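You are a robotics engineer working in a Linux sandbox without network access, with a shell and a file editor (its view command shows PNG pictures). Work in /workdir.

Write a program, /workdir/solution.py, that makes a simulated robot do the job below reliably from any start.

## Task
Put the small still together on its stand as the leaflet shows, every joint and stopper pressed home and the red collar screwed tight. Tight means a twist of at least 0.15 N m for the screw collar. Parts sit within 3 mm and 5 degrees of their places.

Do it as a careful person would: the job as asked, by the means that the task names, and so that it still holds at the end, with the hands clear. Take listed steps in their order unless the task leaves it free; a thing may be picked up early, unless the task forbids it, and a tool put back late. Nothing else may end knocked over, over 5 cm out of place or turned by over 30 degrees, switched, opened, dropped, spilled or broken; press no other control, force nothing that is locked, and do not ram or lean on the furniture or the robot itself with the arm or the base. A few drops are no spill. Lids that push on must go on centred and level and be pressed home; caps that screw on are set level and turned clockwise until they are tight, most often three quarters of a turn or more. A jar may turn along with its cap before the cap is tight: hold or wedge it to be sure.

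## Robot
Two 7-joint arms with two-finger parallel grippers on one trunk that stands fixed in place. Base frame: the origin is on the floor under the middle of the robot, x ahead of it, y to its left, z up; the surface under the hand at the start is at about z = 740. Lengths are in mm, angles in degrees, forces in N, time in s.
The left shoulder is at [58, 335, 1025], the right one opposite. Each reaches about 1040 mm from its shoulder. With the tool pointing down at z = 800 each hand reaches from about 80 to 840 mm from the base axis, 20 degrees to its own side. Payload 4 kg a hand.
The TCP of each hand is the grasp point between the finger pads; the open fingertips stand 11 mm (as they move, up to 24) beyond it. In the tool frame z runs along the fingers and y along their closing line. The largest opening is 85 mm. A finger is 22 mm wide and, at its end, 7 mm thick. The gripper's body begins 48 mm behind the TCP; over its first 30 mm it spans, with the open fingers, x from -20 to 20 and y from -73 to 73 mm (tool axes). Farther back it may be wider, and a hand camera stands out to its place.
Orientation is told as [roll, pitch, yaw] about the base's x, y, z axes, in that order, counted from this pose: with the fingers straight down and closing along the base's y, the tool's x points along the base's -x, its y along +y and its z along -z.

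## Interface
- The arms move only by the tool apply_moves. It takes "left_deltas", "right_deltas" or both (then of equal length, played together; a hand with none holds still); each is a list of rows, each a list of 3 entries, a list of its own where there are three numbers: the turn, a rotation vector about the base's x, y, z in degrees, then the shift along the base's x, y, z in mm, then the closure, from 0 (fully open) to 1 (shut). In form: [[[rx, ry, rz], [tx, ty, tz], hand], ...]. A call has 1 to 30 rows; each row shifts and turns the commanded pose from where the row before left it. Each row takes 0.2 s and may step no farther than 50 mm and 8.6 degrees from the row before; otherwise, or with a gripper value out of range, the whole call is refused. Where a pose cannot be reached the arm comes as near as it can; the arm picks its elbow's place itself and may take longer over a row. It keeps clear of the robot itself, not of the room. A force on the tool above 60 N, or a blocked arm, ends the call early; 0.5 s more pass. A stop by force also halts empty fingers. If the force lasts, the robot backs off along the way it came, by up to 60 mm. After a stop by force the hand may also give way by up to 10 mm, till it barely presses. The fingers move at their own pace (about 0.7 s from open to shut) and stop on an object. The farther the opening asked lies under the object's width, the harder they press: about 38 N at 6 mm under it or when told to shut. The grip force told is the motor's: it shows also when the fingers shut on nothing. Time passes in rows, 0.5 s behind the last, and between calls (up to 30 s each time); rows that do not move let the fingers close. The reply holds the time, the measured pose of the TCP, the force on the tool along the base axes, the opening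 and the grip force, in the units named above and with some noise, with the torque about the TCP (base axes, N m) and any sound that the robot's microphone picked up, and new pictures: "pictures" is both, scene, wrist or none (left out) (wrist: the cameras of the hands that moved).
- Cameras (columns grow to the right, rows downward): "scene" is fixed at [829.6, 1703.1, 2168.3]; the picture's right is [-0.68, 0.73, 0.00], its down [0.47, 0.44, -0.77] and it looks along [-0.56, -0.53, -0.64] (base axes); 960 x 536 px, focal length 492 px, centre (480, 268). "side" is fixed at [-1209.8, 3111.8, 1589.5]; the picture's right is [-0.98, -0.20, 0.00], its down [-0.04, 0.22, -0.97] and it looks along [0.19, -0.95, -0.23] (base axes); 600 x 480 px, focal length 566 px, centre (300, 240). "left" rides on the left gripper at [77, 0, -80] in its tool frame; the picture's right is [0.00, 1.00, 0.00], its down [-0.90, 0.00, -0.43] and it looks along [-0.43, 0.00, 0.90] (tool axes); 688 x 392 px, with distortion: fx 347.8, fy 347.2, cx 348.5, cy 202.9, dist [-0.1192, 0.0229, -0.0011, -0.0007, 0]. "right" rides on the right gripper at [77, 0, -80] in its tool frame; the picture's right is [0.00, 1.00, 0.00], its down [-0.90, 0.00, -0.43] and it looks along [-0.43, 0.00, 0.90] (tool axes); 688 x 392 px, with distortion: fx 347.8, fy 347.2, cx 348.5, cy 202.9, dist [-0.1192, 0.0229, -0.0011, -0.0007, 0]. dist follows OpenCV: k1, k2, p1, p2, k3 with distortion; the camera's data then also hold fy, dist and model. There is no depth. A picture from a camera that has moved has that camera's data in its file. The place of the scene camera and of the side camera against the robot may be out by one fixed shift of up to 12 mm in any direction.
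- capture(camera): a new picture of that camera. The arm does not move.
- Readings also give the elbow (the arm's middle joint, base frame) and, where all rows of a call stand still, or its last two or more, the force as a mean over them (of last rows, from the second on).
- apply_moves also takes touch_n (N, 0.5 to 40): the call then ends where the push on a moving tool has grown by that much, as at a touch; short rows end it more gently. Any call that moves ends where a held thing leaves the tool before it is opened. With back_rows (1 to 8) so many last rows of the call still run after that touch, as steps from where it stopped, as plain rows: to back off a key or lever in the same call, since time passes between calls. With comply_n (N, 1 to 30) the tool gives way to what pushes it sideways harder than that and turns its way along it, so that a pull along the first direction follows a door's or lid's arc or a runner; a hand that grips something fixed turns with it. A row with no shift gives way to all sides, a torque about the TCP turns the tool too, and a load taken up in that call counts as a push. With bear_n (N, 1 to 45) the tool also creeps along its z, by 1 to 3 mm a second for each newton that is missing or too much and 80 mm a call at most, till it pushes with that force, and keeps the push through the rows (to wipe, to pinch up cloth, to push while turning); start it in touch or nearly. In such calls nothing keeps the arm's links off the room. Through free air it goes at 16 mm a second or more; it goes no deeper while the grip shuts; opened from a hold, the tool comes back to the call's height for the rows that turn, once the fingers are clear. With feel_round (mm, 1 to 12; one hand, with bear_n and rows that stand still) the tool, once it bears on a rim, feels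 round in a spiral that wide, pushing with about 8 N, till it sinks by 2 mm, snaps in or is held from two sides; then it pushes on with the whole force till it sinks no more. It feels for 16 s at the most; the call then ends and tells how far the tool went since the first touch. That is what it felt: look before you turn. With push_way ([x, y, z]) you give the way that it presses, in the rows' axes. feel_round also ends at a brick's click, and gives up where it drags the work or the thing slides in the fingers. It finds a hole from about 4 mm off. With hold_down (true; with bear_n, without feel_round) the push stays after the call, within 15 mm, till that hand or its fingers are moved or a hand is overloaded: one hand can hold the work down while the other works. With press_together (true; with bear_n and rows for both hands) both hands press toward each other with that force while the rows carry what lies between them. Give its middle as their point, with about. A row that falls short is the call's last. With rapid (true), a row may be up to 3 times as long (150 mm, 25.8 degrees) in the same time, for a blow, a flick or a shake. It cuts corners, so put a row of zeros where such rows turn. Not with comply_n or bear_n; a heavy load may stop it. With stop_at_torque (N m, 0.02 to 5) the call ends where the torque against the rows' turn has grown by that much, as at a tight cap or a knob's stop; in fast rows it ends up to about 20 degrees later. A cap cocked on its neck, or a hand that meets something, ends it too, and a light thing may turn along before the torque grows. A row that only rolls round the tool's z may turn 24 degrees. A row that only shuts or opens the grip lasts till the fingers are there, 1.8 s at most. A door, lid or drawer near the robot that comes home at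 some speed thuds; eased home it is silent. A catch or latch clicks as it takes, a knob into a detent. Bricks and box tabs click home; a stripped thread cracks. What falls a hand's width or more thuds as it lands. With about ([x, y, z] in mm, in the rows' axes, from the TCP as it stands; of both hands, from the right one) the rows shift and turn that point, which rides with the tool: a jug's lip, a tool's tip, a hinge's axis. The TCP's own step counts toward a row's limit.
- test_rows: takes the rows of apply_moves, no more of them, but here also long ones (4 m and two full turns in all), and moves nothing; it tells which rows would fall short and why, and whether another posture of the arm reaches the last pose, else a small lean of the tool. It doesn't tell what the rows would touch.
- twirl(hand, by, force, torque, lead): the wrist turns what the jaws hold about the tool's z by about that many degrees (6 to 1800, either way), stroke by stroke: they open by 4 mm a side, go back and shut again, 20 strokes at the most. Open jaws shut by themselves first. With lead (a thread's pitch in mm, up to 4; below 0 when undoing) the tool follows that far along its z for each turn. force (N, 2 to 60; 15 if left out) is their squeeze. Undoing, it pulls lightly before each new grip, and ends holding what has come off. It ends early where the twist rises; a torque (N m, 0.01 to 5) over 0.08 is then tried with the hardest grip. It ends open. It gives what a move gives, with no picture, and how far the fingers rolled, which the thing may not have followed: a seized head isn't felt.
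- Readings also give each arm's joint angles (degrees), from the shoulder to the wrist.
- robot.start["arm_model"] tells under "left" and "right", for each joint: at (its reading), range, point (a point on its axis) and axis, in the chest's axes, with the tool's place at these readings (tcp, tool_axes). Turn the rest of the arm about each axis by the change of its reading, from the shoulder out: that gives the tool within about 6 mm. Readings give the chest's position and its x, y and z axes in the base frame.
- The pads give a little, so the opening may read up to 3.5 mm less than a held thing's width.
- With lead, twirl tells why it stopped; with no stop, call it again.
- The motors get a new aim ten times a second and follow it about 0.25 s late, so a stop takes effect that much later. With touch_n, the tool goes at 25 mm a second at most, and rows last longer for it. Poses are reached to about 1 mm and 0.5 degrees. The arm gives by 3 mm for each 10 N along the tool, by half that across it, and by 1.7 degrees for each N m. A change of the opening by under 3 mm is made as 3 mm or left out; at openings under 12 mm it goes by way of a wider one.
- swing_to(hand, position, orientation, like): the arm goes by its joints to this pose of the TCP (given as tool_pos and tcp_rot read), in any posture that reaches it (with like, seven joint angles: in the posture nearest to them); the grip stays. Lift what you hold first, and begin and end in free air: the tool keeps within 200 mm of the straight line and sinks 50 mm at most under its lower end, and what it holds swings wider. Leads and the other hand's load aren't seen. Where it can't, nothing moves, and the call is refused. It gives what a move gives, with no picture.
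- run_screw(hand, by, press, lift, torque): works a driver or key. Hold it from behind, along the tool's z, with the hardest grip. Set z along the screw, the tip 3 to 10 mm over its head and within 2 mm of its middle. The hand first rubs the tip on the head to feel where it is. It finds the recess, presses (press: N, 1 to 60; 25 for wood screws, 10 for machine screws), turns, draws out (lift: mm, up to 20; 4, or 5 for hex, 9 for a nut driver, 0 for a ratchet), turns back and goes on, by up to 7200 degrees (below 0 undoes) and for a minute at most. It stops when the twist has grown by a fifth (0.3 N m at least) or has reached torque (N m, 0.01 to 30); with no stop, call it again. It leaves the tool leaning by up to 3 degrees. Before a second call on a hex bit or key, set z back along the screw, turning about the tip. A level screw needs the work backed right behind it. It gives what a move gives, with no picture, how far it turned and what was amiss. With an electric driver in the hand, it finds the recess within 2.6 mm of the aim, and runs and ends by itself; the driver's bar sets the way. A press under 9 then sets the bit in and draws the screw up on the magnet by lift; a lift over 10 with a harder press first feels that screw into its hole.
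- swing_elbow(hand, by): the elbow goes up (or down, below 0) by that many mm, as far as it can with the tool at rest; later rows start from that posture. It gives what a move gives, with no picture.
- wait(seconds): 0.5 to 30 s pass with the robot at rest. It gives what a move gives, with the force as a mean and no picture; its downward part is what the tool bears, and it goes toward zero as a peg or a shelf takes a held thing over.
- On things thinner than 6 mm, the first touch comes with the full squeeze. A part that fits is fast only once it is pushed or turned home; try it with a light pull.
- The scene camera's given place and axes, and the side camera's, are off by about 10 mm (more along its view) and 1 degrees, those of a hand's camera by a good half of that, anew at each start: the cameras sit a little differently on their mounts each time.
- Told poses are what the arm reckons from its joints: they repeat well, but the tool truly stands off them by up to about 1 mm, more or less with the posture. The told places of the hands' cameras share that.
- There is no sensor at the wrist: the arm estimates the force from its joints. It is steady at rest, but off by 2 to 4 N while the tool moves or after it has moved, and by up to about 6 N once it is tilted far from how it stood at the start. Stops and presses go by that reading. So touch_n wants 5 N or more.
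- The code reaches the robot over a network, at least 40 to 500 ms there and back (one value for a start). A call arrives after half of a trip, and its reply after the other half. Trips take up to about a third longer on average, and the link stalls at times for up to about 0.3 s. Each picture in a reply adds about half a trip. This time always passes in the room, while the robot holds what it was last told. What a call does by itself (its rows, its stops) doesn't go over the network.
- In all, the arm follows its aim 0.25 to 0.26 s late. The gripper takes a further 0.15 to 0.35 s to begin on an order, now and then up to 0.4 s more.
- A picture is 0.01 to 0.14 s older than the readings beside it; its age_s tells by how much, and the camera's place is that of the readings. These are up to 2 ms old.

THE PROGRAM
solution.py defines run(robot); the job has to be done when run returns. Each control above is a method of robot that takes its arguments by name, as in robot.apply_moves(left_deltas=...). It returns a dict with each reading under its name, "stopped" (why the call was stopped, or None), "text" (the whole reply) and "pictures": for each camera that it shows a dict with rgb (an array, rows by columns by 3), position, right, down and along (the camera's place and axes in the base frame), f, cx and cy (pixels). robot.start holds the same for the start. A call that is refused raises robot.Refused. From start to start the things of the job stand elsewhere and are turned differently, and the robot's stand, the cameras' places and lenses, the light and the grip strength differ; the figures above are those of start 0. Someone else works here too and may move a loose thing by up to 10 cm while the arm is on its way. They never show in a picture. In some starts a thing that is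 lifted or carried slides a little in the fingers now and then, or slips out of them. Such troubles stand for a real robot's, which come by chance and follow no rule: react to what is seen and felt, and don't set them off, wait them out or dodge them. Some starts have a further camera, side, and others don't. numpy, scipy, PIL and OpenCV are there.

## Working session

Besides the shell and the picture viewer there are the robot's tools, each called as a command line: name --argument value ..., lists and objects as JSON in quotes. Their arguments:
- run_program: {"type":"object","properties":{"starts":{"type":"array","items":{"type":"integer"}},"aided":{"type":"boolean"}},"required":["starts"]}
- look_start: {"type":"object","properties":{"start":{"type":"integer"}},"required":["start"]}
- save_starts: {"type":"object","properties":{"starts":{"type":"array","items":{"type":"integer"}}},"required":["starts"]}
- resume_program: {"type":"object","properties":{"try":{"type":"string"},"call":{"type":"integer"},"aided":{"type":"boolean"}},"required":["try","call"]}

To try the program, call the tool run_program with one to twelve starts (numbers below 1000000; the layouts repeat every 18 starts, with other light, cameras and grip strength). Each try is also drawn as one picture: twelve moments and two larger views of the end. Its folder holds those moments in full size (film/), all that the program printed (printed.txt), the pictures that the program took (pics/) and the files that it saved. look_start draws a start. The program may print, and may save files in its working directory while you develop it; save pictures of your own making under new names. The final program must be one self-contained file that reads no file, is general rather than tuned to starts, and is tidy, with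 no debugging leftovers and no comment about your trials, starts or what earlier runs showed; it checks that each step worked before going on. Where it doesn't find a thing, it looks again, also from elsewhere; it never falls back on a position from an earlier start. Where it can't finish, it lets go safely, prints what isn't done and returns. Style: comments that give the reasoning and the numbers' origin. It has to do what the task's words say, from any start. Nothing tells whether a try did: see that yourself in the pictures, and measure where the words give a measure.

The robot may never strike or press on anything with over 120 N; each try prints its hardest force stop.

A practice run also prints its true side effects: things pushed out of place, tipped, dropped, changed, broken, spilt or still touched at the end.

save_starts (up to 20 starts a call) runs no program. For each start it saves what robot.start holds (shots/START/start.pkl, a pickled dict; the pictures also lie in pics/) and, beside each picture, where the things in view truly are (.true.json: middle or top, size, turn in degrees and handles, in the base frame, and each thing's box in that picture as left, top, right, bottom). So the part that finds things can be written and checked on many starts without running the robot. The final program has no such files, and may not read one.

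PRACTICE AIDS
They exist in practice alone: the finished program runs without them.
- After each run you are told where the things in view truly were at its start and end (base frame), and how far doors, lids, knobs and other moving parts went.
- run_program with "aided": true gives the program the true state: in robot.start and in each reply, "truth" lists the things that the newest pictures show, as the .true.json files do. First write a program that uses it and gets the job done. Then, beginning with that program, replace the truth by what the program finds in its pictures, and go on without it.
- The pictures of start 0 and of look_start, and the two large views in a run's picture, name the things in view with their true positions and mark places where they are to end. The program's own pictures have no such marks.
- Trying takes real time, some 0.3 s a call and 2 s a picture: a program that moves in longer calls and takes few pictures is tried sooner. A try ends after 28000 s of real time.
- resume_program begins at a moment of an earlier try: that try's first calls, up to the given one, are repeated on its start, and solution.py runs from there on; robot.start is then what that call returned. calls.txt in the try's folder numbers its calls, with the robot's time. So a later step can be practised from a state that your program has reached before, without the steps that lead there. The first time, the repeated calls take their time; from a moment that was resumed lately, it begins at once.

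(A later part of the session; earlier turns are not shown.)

```bash
cd /workdir; cat src/g_plan.py src/h_bench.py
```

```text
# ---------------------------------------------------------------- choosing grasps
# Costs have no unit: 1 is about as bad as a tool that leans by 60 degrees, or 8 mm less room than one would like.

BACK = 50.0  # how far a hand starts behind its grasp, and lifts a part before it carries it
HOVER = 14.0  # a part is lined up this far above the mouth that it goes into


@dataclass
class Grasps:
    """Tool poses in a part's frame, with the width held, the opening on the way there and a cost."""
    T: np.ndarray
    width: np.ndarray
    opening: np.ndarray
    cost: np.ndarray

    def __getitem__(self, which):
        return Grasps(self.T[which], self.width[which], self.opening[which], self.cost[which])

    def by_size(self):
        for width, opening in set(zip(self.width, self.opening)):
            yield width, opening, np.flatnonzero((self.width == width) & (self.opening == opening))


@dataclass
class Move:
    """A way to take a part from where it is to the pose goal."""
    arm: Arm
    grasp: Grasps
    goal: np.ndarray
    cost: float


def distinct(T):
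    """The different ones among the poses, and which of these each pose is."""
    keys = np.round(T[..., :3, :].reshape(-1, 12) + 0.003, 2) @ np.sqrt(np.arange(2.5, 14))
    _, first, which = np.unique(keys, return_index=True, return_inverse=True)
    return T.reshape(-1, 4, 4)[first], which.reshape(T.shape[:-2])


def across(length, width):
    """Grasps that close along y on a handle that runs up the z axis, and their costs. Each slants against
    the handle, which at some place crosses the pads' middle line at some depth behind their tips."""
    tip = fingertip(width)
    slant, place, depth, flip = (a.ravel() for a in np.meshgrid(
        np.radians(np.arange(0, 181, 15)), np.arange(length + 6, -7, -max(3.0, length / 9)), (1, 4, 8, 12, 17), (1, -1)))
    z = -np.stack([np.sin(slant), 0 * slant, np.cos(slant)], -1)
    G = distinct(pose(frame(z, np.cross(np.outer(flip, Y), z)), np.outer(place, Z) - (tip - depth)[:, None] * z))[0]
    x, _, behind = np.moveaxis(carry(inverse(G), np.outer(np.arange(0.25, length, 0.5), Z)) - tip * Z, -1, 0)
    touch = (np.abs(x) < 10.5) & (behind < -0.5) & (behind > -36)
    line = 0.5 * touch.sum(1)
    # A long line of touch in the pads' outer half holds best.
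    off = np.hypot(*(np.sum(touch * v, 1) / (2 * line + 1e-9) for v in (x, behind + 11)))
    holds = line > min(3.9, 0.42 * length)
    return G[holds], (np.maximum(0, 16 - line) / 8 + off / 15)[holds]


def grasps(name, T):
    """All grasps of a part at T that come from above and close within 30 degrees of level."""
    shape, handles, found = PARTS[name], [], []
    for r in (shape.rods[k] for k in HANDLES[name]):
        up = T[2, :3] if angle_between(T[2, :3], r.b - r.a) % 172 > 8 else X
        handles.append((pose(frame(r.b - r.a, up), r.a) @ spin(np.arange(0, 360, 15.0)), np.linalg.norm(r.b - r.a),
                        r.ra + r.rb, 1.5 * (r.ra != r.rb or r.b[0] == 45)))
    if name in ENDS:
        low, high, radius = ENDS[name]
        up = unit(T[2, :3] * (1, 1, 0) + 1e-6 * X)
        handles.append((pose(frame(up, np.cross(Z, up)), (low + high) / 2 * Z - radius * up) @ spin(np.array([0, 180.0])),
                        2 * radius, high - low, 1.0))
    for frames, length, width, dislike in handles:
        G, cost = across(length, width)
        G = frames[:, None] @ G
        lever = np.linalg.norm(carry(G, [(0, 0, fingertip(width) - 11)])[..., 0, :] - shape.middle, axis=-1)
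        roll, down = np.abs(T[2] @ G)[..., 1], -(T[2] @ G)[..., 2]
        able, cost = (roll < 0.53) & (down > -0.1), cost + dislike + lever / 80 + 2 * roll
        # The fingers come 6 mm off either side, or where there is no room for that, 3 mm.
        found += [(G[able], np.full(able.sum(), width), np.full(able.sum(), width + spare), cost[able] + extra)
                  for spare, extra in ((12, 0.0), (6, 1.5))]
    return Grasps(*(np.concatenate(column) for column in zip(*found)))


def tilt_cost(tool_z):
    return (np.degrees(np.arccos(np.clip(-tool_z, -1, 1))) / 60) ** 2


def pick_way(T):
    """The tool's poses on the way to the grasp T and up from it."""
    return np.array([*(T @ pose(p=-back * Z) for back in (BACK, 30, 15, 6, 0)), *(shifted(T, up * Z) for up in (10, 25, BACK))])


def place_way(T, rise):
    """The tool's poses on the way down to T from that much higher, and back out from there."""
    return np.array([*(shifted(T, up * Z) for up in np.linspace(rise, 0, 6)), *(T @ pose(p=-back * Z) for back in (6, 15, 25))])


class Planner:
    """Finds out how a part can be moved among the other things."""

    def __init__(self, name, arms, bench, things, shunned):
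        self.name, self.arms, self.bench, self.things, self.shunned = name, arms, bench, things, shunned

    def costs(self, grasps, places):
        """For each arm, grasp and pose of the part, what it costs to have the hand there."""
        costs = np.full((len(self.arms), len(grasps.T), len(places)), np.inf)
        for width, opening, some in grasps.by_size():
            T, which = distinct(places @ grasps.T[some, None])
            balls, cost = hand_balls(width, opening), np.full((len(self.arms), len(T)), np.inf)
            able = np.flatnonzero(room_for(balls, T, self.bench, 5) > 1.0)
            room = room_for(balls, T[able], self.things, 12)
            able, room = able[room > 0.8], room[room > 0.8]
            # An arm that reaches over to the other side crowds the other arm.
            cost[:, able] = [arm.strain(T[able]) + np.maximum(0, -arm.sign * T[able, 1, 3]) / 250 for arm in self.arms]
            cost[:, able] += (12 - room) / 8 + tilt_cost(T[able, 2, 2])
            # A hand that lies nearly flat on the table leaves its body too little room.
            cost += 8 * ((T[:, 2, 2] > -0.45) & (T[:, 2, 3] < TABLE + 45))
            for bad in self.shunned:
                cost += 3 * (np.abs((T - bad) * (60, 60, 60, 1)).max((1, 2)) < 20)
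            costs[:, some] = cost[:, which]
        return costs

    def batches(self, T, goals):
        """The grasps that the hand can make on the part itself, the most promising first, each batch
        with the least that a move by one of them can cost."""
        every = grasps(self.name, T)
        ups = np.unique(np.round(goals[:, 2, :3], 2), axis=0)
        least = every.cost + tilt_cost(every.T[:, :3, 2] @ T[2, :3]) + tilt_cost(every.T[:, :3, 2] @ ups.T).min(1)
        for batch in np.split(np.argsort(least), 300 * 2 ** np.arange(8)):
            some = every[batch]
            able = np.zeros(len(batch), bool)
            for width, opening, i in some.by_size():
                i = i[room_for(hand_balls(width), T @ some.T[i], self.bench, 5) > 1.0]
                able[i] = room_for(hand_balls(width + 1.5, opening), some.T[i], PARTS[self.name].solids, 5) > 0
            if able.any():
                yield some[able], least[batch[0]]

    def guess(self, starts, goals, worst=9.0):
        """For each of several starts that differ by place and heading alone, about what a move from there costs."""
        best = np.full(len(starts), np.inf)
        for some, least in self.batches(starts[0], goals):
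            if least + 1 > min(worst, np.median(best), best.min() + 2):
                break
            costs = some.cost + self.costs(some, goals).min(2)
            few = np.argsort(costs.min(0))[:200]
            best = np.minimum(best, (costs[:, few, None] + self.costs(some[few], starts)).min((0, 1)))
        return best

    def move(self, T, goals, rise, dislike=0.0, worst=16.0):
        """The cheapest Move from T to one of the goals, coming down from rise above it, or None.
        With no rise, the part is only held."""
        best = Move(None, None, None, worst)
        # The less a part is turned, the shorter is its way through the air.
        dislike = dislike + np.linalg.norm(turn_of(goals[:, :3, :3] @ T[:3, :3].T), axis=1) / 300
        for some, least in self.batches(T, goals):
            if least + 1 + np.min(dislike) > best.cost:
                break
            first = some.cost + self.costs(some, T[None])[..., 0]
            able = (first < best.cost).any(0)
            costs = first[:, able, None] + self.costs(some[able], goals) + dislike
            for _ in range(40):
                if costs.min(initial=np.inf) > best.cost:
                    break
                best = min(best, self.try_cheapest(costs, some[able], T, goals, rise), key=lambda move: move.cost)
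        return best if best.arm else None

    def by_way_of(self, T, places, dislike, goals, rise, worst):
        """The cheapest Move to one of these places from which another leads on to the goals, or None.
        Its cost is that of both."""
        onward, sure = self.guess(places, goals), np.zeros(len(places), bool)
        for _ in range(8):
            move = self.move(T, places, HOVER, dislike + onward, worst)
            if not move:
                return None
            k = np.argmin(np.abs(places - move.goal).sum((1, 2)))
            if sure[k]:
                return move
            then = self.move(move.goal, goals, rise)
            sure[k], extra = True, then.cost - onward[k] if then else np.inf
            if extra < 1:
                return move
            # Places with the same heading are most likely as much worse than they seemed.
            alike = np.abs(places - move.goal)[:, :3, :3].max((1, 2)) < 0.01
            onward += np.where(alike & ~sure, min(extra, 6), 0)
            onward[k] += extra
        return None

    def try_cheapest(self, costs, some, T, goals, rise):
        """Goes through the whole ways of the cheapest entry in costs, and takes it out."""
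        a, g, k = np.unravel_index(np.argmin(costs), costs.shape)
        move, grasp = Move(self.arms[a], some[g], goals[k], costs[a, g, k]), some.T[g]
        world = Solids.union([self.bench, self.things])
        for at, way, empty, others in ((T, pick_way(T @ grasp)[:None if rise else 5], slice(5), T[None]),
                                       (goals[k], place_way(goals[k] @ grasp, rise), slice(6, None), goals)):
            clear = min(room_for(hand_balls(some.opening[g]), way[empty], Solids.union([world, PARTS[self.name].solids.at(at)])).min(),
                        room_for(hand_balls(some.width[g]), way, world).min()) > 0.5
            extra = max(0, move.arm.reach(way[None], world)[1][0] - move.arm.strain(at @ grasp)) if clear else np.inf
            move.cost += extra
            if extra > 0.5:
                # What is wrong with this pose is most likely wrong with those right beside it, too.
                apart = np.abs((others @ some.T[:, None] - at @ grasp) * (60, 60, 60, 1)).max((-1, -2))
                costs[a] += np.where(apart < (12 if clear else 2), extra, 0)
        costs[a, g, k] = np.inf
        return move


# ---------------------------------------------------------------- knowing what is where

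AT_REST = doubt(3, 10, 10, 1.5)  # a part that rests as it usually does
ASKEW = doubt(10, 10, 10, 6)  # one that leans on something or lies on top of it
UNMOVED = doubt(0.5, 1, 0.5, 0.5)
MAST = Solids.box((-160, -110, 0), (60, 110, 1700))


def room_round(stand):
    """The bench with the walls ahead and on the right and the next table on the left. The stand is bolted
    to the bench's middle; these distances from it are measured."""
    boxes = [((-800, -612, -700), (447, 602, 0)), ((-900, -900, -700), (700, -612, 1500)),
             ((447, -900, -700), (700, 900, 1500)), ((-900, 602, -700), (700, 1200, 60))]
    return Solids.union([*(Solids.box(stand + low, stand + high) for low, high in boxes), MAST])


def at_rest(name, T, table):
    """The usual rest that T is near to, at T's place and heading; or T itself if there is none."""
    middle = PARTS[name].middle
    for rest in usual_rests(name, table):
        if name not in BRANCHED:
            # A round part is rolled about its axis till the same side is up.
            rest = rest @ spin(heading(rest[2, :3]) - heading(T[2, :3]))
        off = angle_between(rest[2, :3], T[2, :3])
        if off < 4.5 and abs((carry(T, [middle]) - carry(rest, [middle]))[0, 2]) < 2.5:
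            R = turn(off * unit(np.cross(T[:3, :3] @ rest[2, :3], Z))) @ T[:3, :3]
            return pose(R, np.append(carry(T, [middle])[0, :2], carry(rest, [middle])[0, 2]) - R @ middle)
    return T


class Bench:
    """The two arms and what they know of the things before them."""

    def __init__(self, robot):
        self.arms = [Arm(robot, side) for side in SIDES]
        self.arms[0].other, self.arms[1].other = self.arms[::-1]
        self.places, self.fitted = {}, []
        # Till the stand is found, all that the parts, the leaflet or the wall might take up is avoided.
        self.room = Solids.union([Solids.box((200, -700, 0), (1100, 700, TABLE + 160)), MAST,
                                  Solids.box((880, -330, 0), (1100, 330, TABLE + 270)),
                                  Solids.box((-300, -900, 0), (1100, -490, 2000))])

    @property
    def table(self):
        return self.places["stand"][2, 3]

    def loose(self):
        """The parts that are known to lie about."""
        return [name for name in PARTS if name in self.places and name not in self.fitted]

    def missing(self):
        return PARTS.keys() - self.places.keys()

    def things(self, *without):
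        return Solids.union(SHAPES[name].solids.at(T) for name, T in self.places.items() if name not in without)

    def world(self, arm, *without):
        """All that this arm has to keep clear of."""
        return Solids.union([self.room, self.things(*without), arm.other.solids(), arm.other.claim])

    def screens(self, *without):
        """What may hide a thing's edges; a little smaller than it is, so that what rests on it shows."""
        things = Solids.union(SHAPES[name].opaque.at(T) for name, T in self.places.items() if name not in without)
        return Solids(things.T, things.half - 1.5, things.round)

    def view(self, arm):
        view, other = arm.view(), arm.other
        view.other_arm = other.solids(other.holds)
        return view

    def go(self, arm, way, make_room=True):
        """Brings an arm to the first of these poses, in a posture from which it can go through them all,
        and has the other arm make room for that."""
        way, other = np.reshape(way, (-1, 4, 4)), arm.other
        q, cost = arm.reach(way[None], Solids.union([self.room, self.things()]))
        if not np.isfinite(cost[0]):
            raise NoWay(f"the {arm.side} arm can't reach its place")
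        arm.claim = arm.sweep(q[0], way[[0, len(way) // 2, -1]])
        if make_room:
            other.claim = Solids()
            if other.room(other.q, arm.claim) < 40:
                self.park(other)
        try:
            arm.travel(q[0], way[0], self.world(arm))
        except NoWay:
            if not make_room:
                raise
            self.park(other)
            arm.travel(q[0], way[0], self.world(arm))

    def park(self, arm):
        """Takes an arm out of the way, high up on its own side."""
        spots = np.array([(340, 370, 1100), (200, 440, 1130), (520, 430, 1200), (120, 470, 1300)]) * (1, arm.sign, 1)
        T = pose(turn(np.outer(np.arange(0, 360, 45.0), Z))[:, None] @ turn([[0, 0, 0], [0, -30, 0], [0, -20, 0], [0, -70, 0]]) @ TOOL_DOWN, spots)
        T, world = T.reshape(-1, 4, 4), Solids.union([self.room, self.things(), arm.other.solids()])
        q, cost = arm.reach(T[:, None], world)
        cost += np.abs(q - arm.q).max(1) / 40 + np.arange(len(T)) % 4 / 2 + (40 - arm.room(q, world)) / 2
        cost += (40 - arm.room(q, arm.other.claim)) / 2
        if np.abs(q[np.argmin(cost)] - arm.q).max() > 10:
            arm.travel(q[np.argmin(cost)], T[np.argmin(cost)], world)

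    def overlook(self, spots):
        """Pictures straight down on these spots from 410 mm, or from higher up where the still is in the way."""
        views = []
        for arm in self.arms:
            self.park(arm.other)
            for x, y in (spot for spot in spots if (spot[1] > 0) == (arm.sign > 0)):
                high = [pose(frame(-Z, -Y), (x, y, TABLE + up)) @ inverse(arm.eye.mount) for up in (410, 480, 550)]
                for T in (T for T in high if room_for(arm.balls(), T, self.world(arm)) > 15):
                    with contextlib.suppress(NoWay):
                        self.go(arm, T)
                        views.append(self.view(arm))
                        break
        return views

    def survey(self):
        """Pictures of the whole bench; each spot shows in two or more."""
        return self.overlook([(x, side * y) for side in (1, -1)
                              for x, y in ((380, 130), (610, 130), (820, 150), (820, 370), (610, 370), (380, 370))])

    def volume(self, views, low=None, high=None):
        """Sorts the views' pixels by colour, leaving out those of the fixtures that have it themselves."""
        stand = self.places["stand"][:3, 3]
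        for view in views:
            view.classify(Solids.box(stand + (-320, -603, -40), stand + (440, 600, -2)),
                          Solids.union([STAND.solids.at(self.places["stand"]), Solids.box(stand + (215, -215, 0), stand + (420, 215, 260))]))
            for name in FIXTURES.keys() & self.places.keys():
                own = {"stand": ("white", "black"), "leaflet": COLOURS}.get(name, ("brown",))
                view.unknown[view.cover(FIXTURES[name].solids.at(self.places[name]))] |= sum(1 << COLOURS.index(c) for c in own)
        return Volume(views, stand[:2] - (320, 605) if low is None else low, stand[:2] + (445, 605) if high is None else high)

    def get_to_know(self):
        """Finds out how the cameras sit and where the fixtures and the parts are."""
        fingers, self.places = [], {}
        for arm in self.arms:
            self.park(arm)
            for gap in (OPEN, 50, 17, OPEN):
                arm.set_gap(gap)
                fingers.append(arm.view())
            rough_mount(fingers[-1])
        calibrate(fingers, [])
        views = self.survey()
        for view in views:
            view.classify(Solids.box((330, -480, TABLE - 40), (980, 500, TABLE - 2)), Solids.box((760, -310, TABLE), (1100, 330, TABLE + 260)))
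        volume = Volume(views, (300, -400), (760, 400))
        for name, shape in FIXTURES.items():
            found = search(shape, volume, [pose(p=(0, 0, TABLE + 4.5 * (name == "leaflet")))], doubt(0.02, 5, 10, 3),
                           yaws=np.arange(-20, 21, 2.0))
            if not found:
                raise Trouble(f"the {name} wasn't found")
            self.places[name] = found[0][1]
            volume = self.volume(views)
        self.places = dict(zip(FIXTURES, calibrate(fingers + views, [(FIXTURES[name], self.places[name]) for name in FIXTURES])))
        self.room = room_round(self.places["stand"][:3, 3])
        self.take_stock(views)

    def fits(self, name, views):
        """How well a part shows at its place, from 0 to 1. One that is there reaches 0.6 to 0.9."""
        return self.measure(name, self.places[name], views, UNMOVED)[1] if name in self.places else 0.0

    def take_stock(self, views):
        """Goes through pictures of the whole bench for the parts that are missing or have moved."""
        for name in self.loose():
            if self.fits(name, views) < 0.45:
                del self.places[name]
        sought, volume = [name for name in PARTS if name in self.missing()], self.volume(views)
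        self.find(sought, volume, usual_rests, AT_REST)
        for name in sorted(sought, key=lambda name: -self.fits(name, views)):
            # With the other parts known, the search isn't led astray by them.
            if self.fits(name, views) < 0.6:
                self.find([name], volume, usual_rests, AT_REST)
            if self.fits(name, views) < 0.35:
                self.find_askew(name, volume)
            if 0 < self.fits(name, views) < 0.6:
                self.inspect(name)

    def find(self, names, volume, rests, sure):
        """Looks for these parts anew, wherever no other thing is known to be."""
        for name in names:
            self.places.pop(name, None)
        taken = self.things("wide rack", "long rack")
        candidates = [(score, name, T) for name in names
                      for score, T in search(PARTS[name], volume, rests(name, self.table), sure, self.screens(), taken)
                      if score > 0.15 and taken.distance(carry(T, PARTS[name].core)).min() > -2]
        for _, name, T in share_out(candidates) if candidates else ():
            self.places[name] = at_rest(name, T, self.table)

    def find_askew(self, name, volume):
        """Tries all odd rests of a part, and takes one that fits clearly better than the place it has."""
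        T, score = self.places.get(name), self.fits(name, volume.views)
        self.find([name], volume, odd_rests, ASKEW)
        if T is not None and self.fits(name, volume.views) < score + 0.05:
            self.places[name] = T

    def inspect(self, name):
        """Looks closely for a part within 100 mm of where it was last seen."""
        middle = carry(self.places[name], [PARTS[name].middle])[0]
        arm = self.arms[int(middle[1] < 0)]
        self.park(arm.other)
        views = self.look(arm, middle + 100 * level(np.arange(0, 360, 90.0)), 3, name, lowest=50)
        volume = self.volume(views, middle[:2] - 190, middle[:2] + 190)
        self.find([name], volume, usual_rests, AT_REST)
        if self.fits(name, views) < 0.55:
            self.find_askew(name, volume)
        if self.fits(name, views) < 0.35:
            self.places.pop(name, None)

    def look(self, arm, points, count, *about, lowest=25):
        """Close pictures of these points on the things named in about, from well different sides."""
        points, views = np.asarray(points, float), []
        middle = (points.min(0) + points.max(0)) / 2
        size = np.linalg.norm(points - middle, axis=1).max()
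        bearing, rise, far, roll = (a.ravel() for a in np.meshgrid(
            np.arange(0, 360, 15.0), (lowest, lowest + 15, lowest + 30), max(175, 2.3 * size) * np.array([1, 1.25, 1.55]), (0, 90, 180, 270.0)))
        out = np.cos(np.radians(rise))[:, None] * level(bearing) + np.sin(np.radians(rise))[:, None] * Z
        cameras = pose(frame(-out, np.cross(Z, out)), middle + far[:, None] * out) @ spin(roll)
        tools, world, arm.claim = cameras @ inverse(arm.eye.mount), self.world(arm), Solids()
        # Rays go to a ring round each point; white behind a point makes frosted glass hard to see.
        ends = (points[:, None] + 9 * level(np.arange(0, 360, 60.0))).reshape(-1, 3)
        eyes = cameras[:, None, :3, 3]
        hidden = Solids.union([self.things(*about), arm.other.solids(*about)]).cross(ends + 12 * unit(eyes - ends), eyes).mean(1)
        white = Solids.union(FIXTURES[name].solids.at(self.places[name]) for name in ("stand", "leaflet"))
        cost = 8 * hidden + 3 * white.cross(ends, ends + 900 * unit(ends - eyes)).mean(1) + far / 60 + (rise - lowest) / 40
        # The hand stays off the table as far as it can, since a loose part may have been moved.
        room, height = room_for(arm.balls(), tools, world, 45), room_for(arm.balls(), tools, self.room, 100)
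        cost += np.where(room > 22, arm.strain(tools) + (45 - room) / 20 + (100 - height) / 30, np.inf)
        while len(views) < count and np.isfinite(cost.min()):
            near = np.linalg.norm(tools[:, :3, 3] - arm.T[:3, 3], axis=1) / 500
            best = np.argsort(cost + near)[:min(12, np.isfinite(cost).sum())]
            q, strain = arm.reach(tools[best, None], world)
            cost[best] += np.maximum(0, strain - arm.strain(tools[best]))
            k = np.argmin((cost + near)[best] + np.abs(q - arm.q).max(1) / 150)
            if cost[best[k]] < cost.min() + 1.5:
                with contextlib.suppress(NoWay):
                    arm.travel(q[k], tools[best[k]], Solids.union([self.room, self.things(), arm.other.solids()]))
                    views.append(self.view(arm))
                    # The next line of sight should cross this one at 60 to 120 degrees.
                    cost += np.maximum(0, np.abs(out @ out[best[k]]) - 0.5) * 14
                cost[best[k]] = np.inf
        return views

    def measure(self, name, T, views, sure, tries=np.eye(4)[None]):
        """The pose near T that fits the views best and how well it does, from 0 to 1. tries are other
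        poses to start from, in the thing's own frame."""
        return best_fit(SHAPES[name], T, views, sure, self.screens(name), tries)
```

```bash
cd /workdir; cat src/c_shapes.py src/b_kin.py
```

```text
# ---------------------------------------------------------------- solids and shapes

class Solids:
    """Boxes and cylinders (round about their z), each with a pose and three half sizes."""

    def __init__(self, T=np.zeros((0, 4, 4)), half=np.zeros((0, 3)), round_=np.zeros(0, bool)):
        self.T, self.half, self.round = T, half, round_

    @staticmethod
    def box(low, high):
        low, high = np.array(low, float), np.array(high, float)
        return Solids(pose(p=(low + high) / 2)[None], np.abs(high - low)[None] / 2, np.array([False]))

    @staticmethod
    def cylinder(a, b, r):
        a, b = np.array(a, float), np.array(b, float)
        T = pose(frame(b - a, [0.8, 0.6, 0.01]), (a + b) / 2)
        return Solids(T[None], np.array([[r, r, np.linalg.norm(b - a) / 2]]), np.array([True]))

    @staticmethod
    def union(many):
        many = [Solids(), *many]
        return Solids(*(np.concatenate([getattr(s, key) for s in many]) for key in ("T", "half", "round")))

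    def at(self, T):
        return Solids(T @ self.T, self.half, self.round)

    def each(self, keep):
        return Solids(self.T[keep], self.half[keep], self.round[keep])

    def distance(self, points, far=1e4):
        """Signed distance from each point to the nearest solid, counted up to far."""
        flat = np.reshape(points, (-1, 3))
        best = np.full(len(flat), float(far))
        if len(flat):
            spread = np.einsum("mij,mj->mi", np.abs(self.T[:, :3, :3]), self.half) + far
            near = (self.T[:, :3, 3] + spread > flat.min(0)) & (self.T[:, :3, 3] - spread < flat.max(0))
            for m in np.flatnonzero(near.all(1)):
                x, y, z = np.abs(self.T[m, :3, :3].T @ (flat - self.T[m, :3, 3]).T)
                hx, hy, hz = self.half[m]
                over = [np.sqrt(x * x + y * y) - hx, z - hz] if self.round[m] else [x - hx, y - hy, z - hz]
                outside = np.sqrt(sum(np.maximum(o, 0) ** 2 for o in over))
                best = np.minimum(best, outside + np.minimum(np.maximum.reduce(over), 0))
        return best.reshape(np.shape(points)[:-1])

    def cross(self, a, b, grow=0.0):
        """Whether the straight line from each a to its b runs through a solid."""
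        hit = np.zeros(np.broadcast_shapes(np.shape(a), np.shape(b))[:-1], bool)
        for T, half, round_ in zip(self.T, self.half + grow, self.round):
            p, d = (a - T[:3, 3]) @ T[:3, :3], (b - a) @ T[:3, :3] + 1e-9
            first, last = -p / d - half / np.abs(d), -p / d + half / np.abs(d)
            first, last = np.maximum(first.max(-1), 0), np.minimum(last.min(-1), 1)
            inside = first < last
            if round_:
                nearest = np.clip(-np.sum((p * d)[..., :2], -1) / np.sum((d * d)[..., :2], -1), first, last)
                inside &= np.linalg.norm((p + nearest[..., None] * d)[..., :2], axis=-1) < half[0]
            hit |= inside
        return hit


# A colour is the red, green and blue of the thing against those of the grey table, in logarithms and
# without their mean; white and black have no hue.
HUES = {"blue": (-0.68, -0.06, 0.73), "yellow": (0.52, 0.28, -0.81), "brown": (0.67, 0.06, -0.73),
        "red": (0.81, -0.35, -0.46), "green": (-0.69, 0.72, -0.03), "purple": (0.23, -0.79, 0.56),
        "copper": (0.71, 0.0, -0.71)}
COLOURS = [*HUES, "white", "black"]
# The mix of the three channels in which the edge of such a colour falls off most clearly.
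MIXES = {**HUES, "copper": (0.3, -0.2, -0.9), "brown": (1.3, 0.1, -1.4), "white": (0.58,) * 3, "black": (-0.58,) * 3}


# An edge shows where it is part of the outline, or wherever its face is seen, or in both cases.
OUTLINE, FACE, BOTH = range(3)


@dataclass
class Rod:
    """A round piece of a part from a to b, in the part's frame; without a colour it is clear glass.
    rim is the colour in which its top face stands out, bore the radius of the hole in that face."""
    a: np.ndarray
    b: np.ndarray
    ra: float
    rb: float
    colour: str = None
    rim: str = None
    bore: float = 0.0


def rod(z0, z1, r, colour=None, x=0.0, foot=None, **top):
    """An upright rod; foot is its lower radius where it tapers."""
    return Rod(np.array([x, 0.0, z0]), np.array([x, 0.0, z1]), foot or r, r, colour, **top)


def tube(a, b, r, colour=None):
    return Rod(np.array(a, float), np.array(b, float), r, r, colour)


class Shape:
    """What is known of a rigid thing: its solids, the edges that a camera can see on it, and probes
    (points that show a known colour, or lack it, from every side). Edges come in groups, one to a piece."""

    def __init__(self, rods=(), boxes=(), probes=()):
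        self.rods, self.corners, self.flanks, self.probes, self.groups = rods, [], [], list(probes), 0
        each = [Solids.cylinder(r.a, r.b, max(r.ra, r.rb)) for r in rods]
        self.solids = Solids.union([*each, *boxes])
        self.opaque = Solids.union([*(Solids.cylinder(r.a, r.b, min(r.ra, r.rb)) for r in rods if r.colour), *boxes])
        self.hull, beside = np.zeros((0, 3)), []
        for r, solid in zip(rods, each):
            axis, length = solid.T[0, :3, 2], 2 * solid.half[0, 2]
            around = level(np.arange(0, 360, 15)) @ solid.T[0, :3, :3].T
            self.hull = np.concatenate([self.hull, r.a + r.ra * around, r.b + r.rb * around])
            if r.colour:
                self.circle(r.a, -axis, r.ra, r.colour, OUTLINE)
                self.circle(r.b, axis, r.rb, r.colour, BOTH if r.colour == "white" and r.bore else OUTLINE)
                count = max(2, min(10, round(length / 3)))
                for t, side in itertools.product((np.arange(count) + 0.75) / (count + 0.5), (1, -1)):
                    self.flanks.append([*(r.a + t * (r.b - r.a)), *axis, r.ra + t * (r.rb - r.ra),
                                        (r.rb - r.ra) / length, side, COLOURS.index(r.colour), self.groups])
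                self.probes += [(r.a + t * (r.b - r.a) + (min(r.ra, r.rb) - 2) * v, r.colour)
                                for t in (0.96 if r.bore else 0.8, 0.3) for v in around[::6]]
                beside += [(p, r.colour) for p in (*(r.b + (r.rb + 8) * around[::6]), r.a - 9 * axis, r.b + 9 * axis)]
            elif r.rim:
                self.circle(r.b, axis, r.rb, r.rim, FACE)
                self.probes += [(r.b + (r.rb + r.bore) / 2 * v, r.rim) for v in around[::3]]
                beside += [(p, r.rim) for p in r.b + (r.rb + 8) * around[::6]]
            if r.bore:
                self.circle(r.b, axis, -r.bore, r.rim or r.colour, FACE)
            self.groups += bool(r.colour or r.rim)
        self.probes += [(p, "not " + colour) for p, colour in beside if self.opaque.distance(p) > 5]
        self.marks = np.array([end for r in rods for end in (r.a, r.b)] or [(0, 100, 0), (0, -100, 0)])
        self.core = np.array([r.a + t * (r.b - r.a) for r in rods for t in (0.2, 0.5, 0.8)] or [NONE])
        self.middle = (self.hull.min(0) + self.hull.max(0)) / 2 if len(rods) else np.zeros(3)

    def corner(self, point, face, side, colour, kind):
        """A point on the edge between two faces with these normals."""
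        self.corners.append([*point, *face, *side, kind, COLOURS.index(colour), self.groups])

    def circle(self, centre, face, radius, colour, kind):
        """A radius below zero makes it the edge of a hole."""
        count = 4 * max(2, min(8, round(abs(radius) / 2.2)))
        for v in level((np.arange(count) + 0.5) * 360 / count) @ frame(face, [0.8, 0.6, 0.01]).T:
            self.corner(centre + abs(radius) * v, face, np.sign(radius) * v, colour, kind)

    def line(self, a, b, face, side, colour, count):
        for point in np.linspace(a, b, count):
            self.corner(point, face, side, colour, FACE)
        self.groups += 1

    def band(self, low, high, radius, colour):
        """A ring painted round the z axis."""
        for v, (z, side) in itertools.product(level(np.arange(0, 360, 12.0)), ((low, -Z), (high, Z))):
            self.corner(radius * v + z * Z, v, side, colour, FACE)
        self.groups += 1

    def slab(self, half_x, half_y, z, edge, colour):
        """The four edges of a level top face."""
        for sx, sy in ((1, 0), (-1, 0), (0, 1), (0, -1)):
            middle, run = np.array([sx * half_x, sy * half_y, z]), np.array([sy * (half_x - 6), sx * (half_y - 6), 0])
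            self.line(middle - run, middle + run, Z, (sx, sy, 0), edge, round(np.linalg.norm(run) / 6))
        self.probes += [((sx * (half_x - 5), sy * (half_y - 5), z), colour)
                        for sx, sy in itertools.product((-1, 1), (-1, -0.5, 0, 0.5, 1))]

    def outline(self, eye):
        """For each eye (n x 3, in the shape's frame): the edge points, the way out of the shape across
        the line of sight at each, whether it shows, its colour and its group."""
        eye = eye[:, None]
        c = np.array(self.corners).reshape(-1, 12)
        point, face, side, kind = c[:, :3], c[:, 3:6], c[:, 6:9], c[:, 9]
        sight = unit(eye - point)
        on_face, on_side = np.sum(sight * face, -1), np.sum(sight * side, -1)
        shows = (kind != OUTLINE) & (on_face > 0.35) | (kind != FACE) & (on_face * on_side < 0)
        way = unit(np.abs(on_face)[..., None] * side - (np.sign(on_face) * on_side)[..., None] * face)

        f = np.array(self.flanks).reshape(-1, 11)
        centre, axis, radius, slope, hand = f[:, :3], f[:, 3:6], f[:, 6:7], f[:, 7:8], f[:, 8:9]
        height = np.sum((eye - centre) * axis, -1, keepdims=True)
        toward = eye - centre - height * axis
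        cos = (radius + slope * height) / (np.linalg.norm(toward, axis=-1, keepdims=True) + 1e-9)
        out = cos * unit(toward) + hand * np.sqrt(np.maximum(1 - cos ** 2, 0)) * np.cross(axis, unit(toward))

        points = np.concatenate([np.broadcast_to(point, way.shape), centre + radius * out], 1)
        ways = np.concatenate([way, unit(out - slope * axis)], 1)
        shows = np.concatenate([shows, np.abs(cos[..., 0]) < 0.9], 1)
        # An outline with more of the same thing right behind it has no contrast.
        behind = np.concatenate([np.where(kind == OUTLINE, 40.0, 0.0), np.full(len(f), 40.0)])[:, None]
        shows &= ~self.opaque.cross(points + 0.3 * ways - behind * unit(eye - points), eye, grow=-0.3)
        return points, ways, shows, *np.concatenate([c[:, 10:], f[:, 9:]]).astype(int).T

# ---------------------------------------------------------------- arm kinematics

TOOL_DOWN = np.diag([-1.0, 1.0, -1.0])  # the tool's axes where roll, pitch and yaw read zero


def told_pose(reply, side):
    R = Rotation.from_euler("xyz", reply[side + "_tcp_rot"], degrees=True).as_matrix()
    return pose(R @ TOOL_DOWN, reply[side + "_tool_pos"])


def told_angles(T):
    """Roll, pitch and yaw of a tool pose, in a way that also holds at a pitch of 90 degrees."""
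    R = T[:3, :3] @ TOOL_DOWN
    yaw = heading(R[:, 0])
    R = turn(-yaw * Z) @ R
    return [float(angle) for angle in (*np.degrees(np.arctan2([-R[1, 2], -R[2, 0]], [R[1, 1], R[0, 0]])), yaw)]


def axis_turn(axis, angle):
    K = np.cross(np.eye(3), axis)
    a = np.radians(angle)[..., None, None]
    return np.eye(3) + np.sin(a) * K + (1 - np.cos(a)) * (K @ K)


class Kinematics:
    """One arm as robot.start tells it, turned back to where all joints read zero (straight up)."""

    def __init__(self, start, side):
        model = start["arm_model"][side]
        self.low, self.high = np.array(model["range"], float).T
        T = pose(np.array(start["chest axes"]).T, start["chest position"])
        self.points, self.axes = np.zeros((7, 3)), np.zeros((7, 3))
        for j, (point, axis, at) in enumerate(zip(model["point"], unit(model["axis"]), model["at"])):
            self.points[j], self.axes[j] = carry(T, [point])[0], T[:3, :3] @ axis
            R = turn(-at * axis)
            T = T @ pose(R, point - R @ point)
        self.tool = T @ pose(frame(model["tool_axes"][2], model["tool_axes"][0]), model["tcp"])
        self.shoulder = np.append(self.points[0, :2], self.points[1, 2])
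        self.upper, self.fore, self.wrist = np.diff([*self.points[[1, 3, 5], 2], self.tool[2, 3]])
        self.signs = np.sign(self.axes.sum(1))

    def forward(self, q):
        """Tool poses, and a point on and the direction of every joint's axis."""
        R, t, points, axes = np.eye(3), np.zeros(q.shape[:-1] + (3,)), [], []
        for j in range(7):
            points.append(t + R @ self.points[j])
            R = R @ axis_turn(self.axes[j], q[..., j])
            t = points[-1] - R @ self.points[j]
            axes.append(R @ self.axes[j])
        return pose(R, t) @ self.tool, np.stack(points, -2), np.stack(axes, -2)

    def follow(self, q, T, rounds=4):
        """Joint angles near q that reach T (damped Newton steps), and whether they do."""
        for i in range(rounds + 1):
            now, points, axes = self.forward(q)
            # Turns count at a lever of 300 mm, about the hand's length.
            miss = np.concatenate([T[..., :3, 3] - now[..., :3, 3],
                                   300 * np.radians(turn_of(T[..., :3, :3] @ np.swapaxes(now[..., :3, :3], -1, -2)))], -1)
            if i == rounds:
                return q, (np.linalg.norm(miss, axis=-1) < 1.0) & (self.slack(q) > 0)
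            J = np.concatenate([np.cross(axes, now[..., None, :3, 3] - points), 300 * axes], -1)
            step = J @ np.linalg.solve(np.swapaxes(J, -1, -2) @ J + 16 * np.eye(6), miss[..., None])
            q = q + np.degrees(step[..., 0])

    def slack(self, q):
        """How far the nearest joint is from its end; a nearly straight elbow counts as an end."""
        return np.minimum(np.minimum(q - self.low, self.high - q).min(-1), q[..., 3] - 10)

    def postures(self, T, swivel, flip):
        """Closed-form joint angles with the elbow turned by swivel from its highest place and the wrist
        bent to the side flip (+1 or -1). Offsets of up to 12 mm in the arm are left to follow()."""
        to_wrist = T[..., :3, 3] - self.wrist * T[..., :3, 2] - self.shoulder
        d = np.linalg.norm(to_wrist, axis=-1, keepdims=True)
        u = to_wrist / d
        along = (self.upper ** 2 - self.fore ** 2 + d ** 2) / (2 * d)
        out = np.sqrt(np.maximum(self.upper ** 2 - along ** 2, 1.0))
        up = unit(Z - u * u[..., 2:])
        s = np.radians(swivel)[..., None]
        elbow = along * u + out * (np.cos(s) * up + np.sin(s) * np.cross(u, up))
        R3 = frame(elbow, to_wrist - elbow)
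        bend = angle_between(elbow, to_wrist - elbow)
        R7 = np.swapaxes(R3 @ axis_turn(Y, bend), -1, -2) @ T[..., :3, :3] @ self.tool[:3, :3].T

        def zyz(R, side):
            return [np.degrees(np.arctan2(side * R[..., 1, 2], side * R[..., 0, 2])),
                    side * np.degrees(np.arccos(np.clip(R[..., 2, 2], -1, 1))),
                    np.degrees(np.arctan2(side * R[..., 2, 1], -side * R[..., 2, 0]))]
        q = np.stack(np.broadcast_arrays(*zyz(R3, 1), bend, *zyz(R7, flip)), -1) * self.signs
        return q, (d[..., 0] < self.upper + self.fore) & (self.slack(q) > 0)
```

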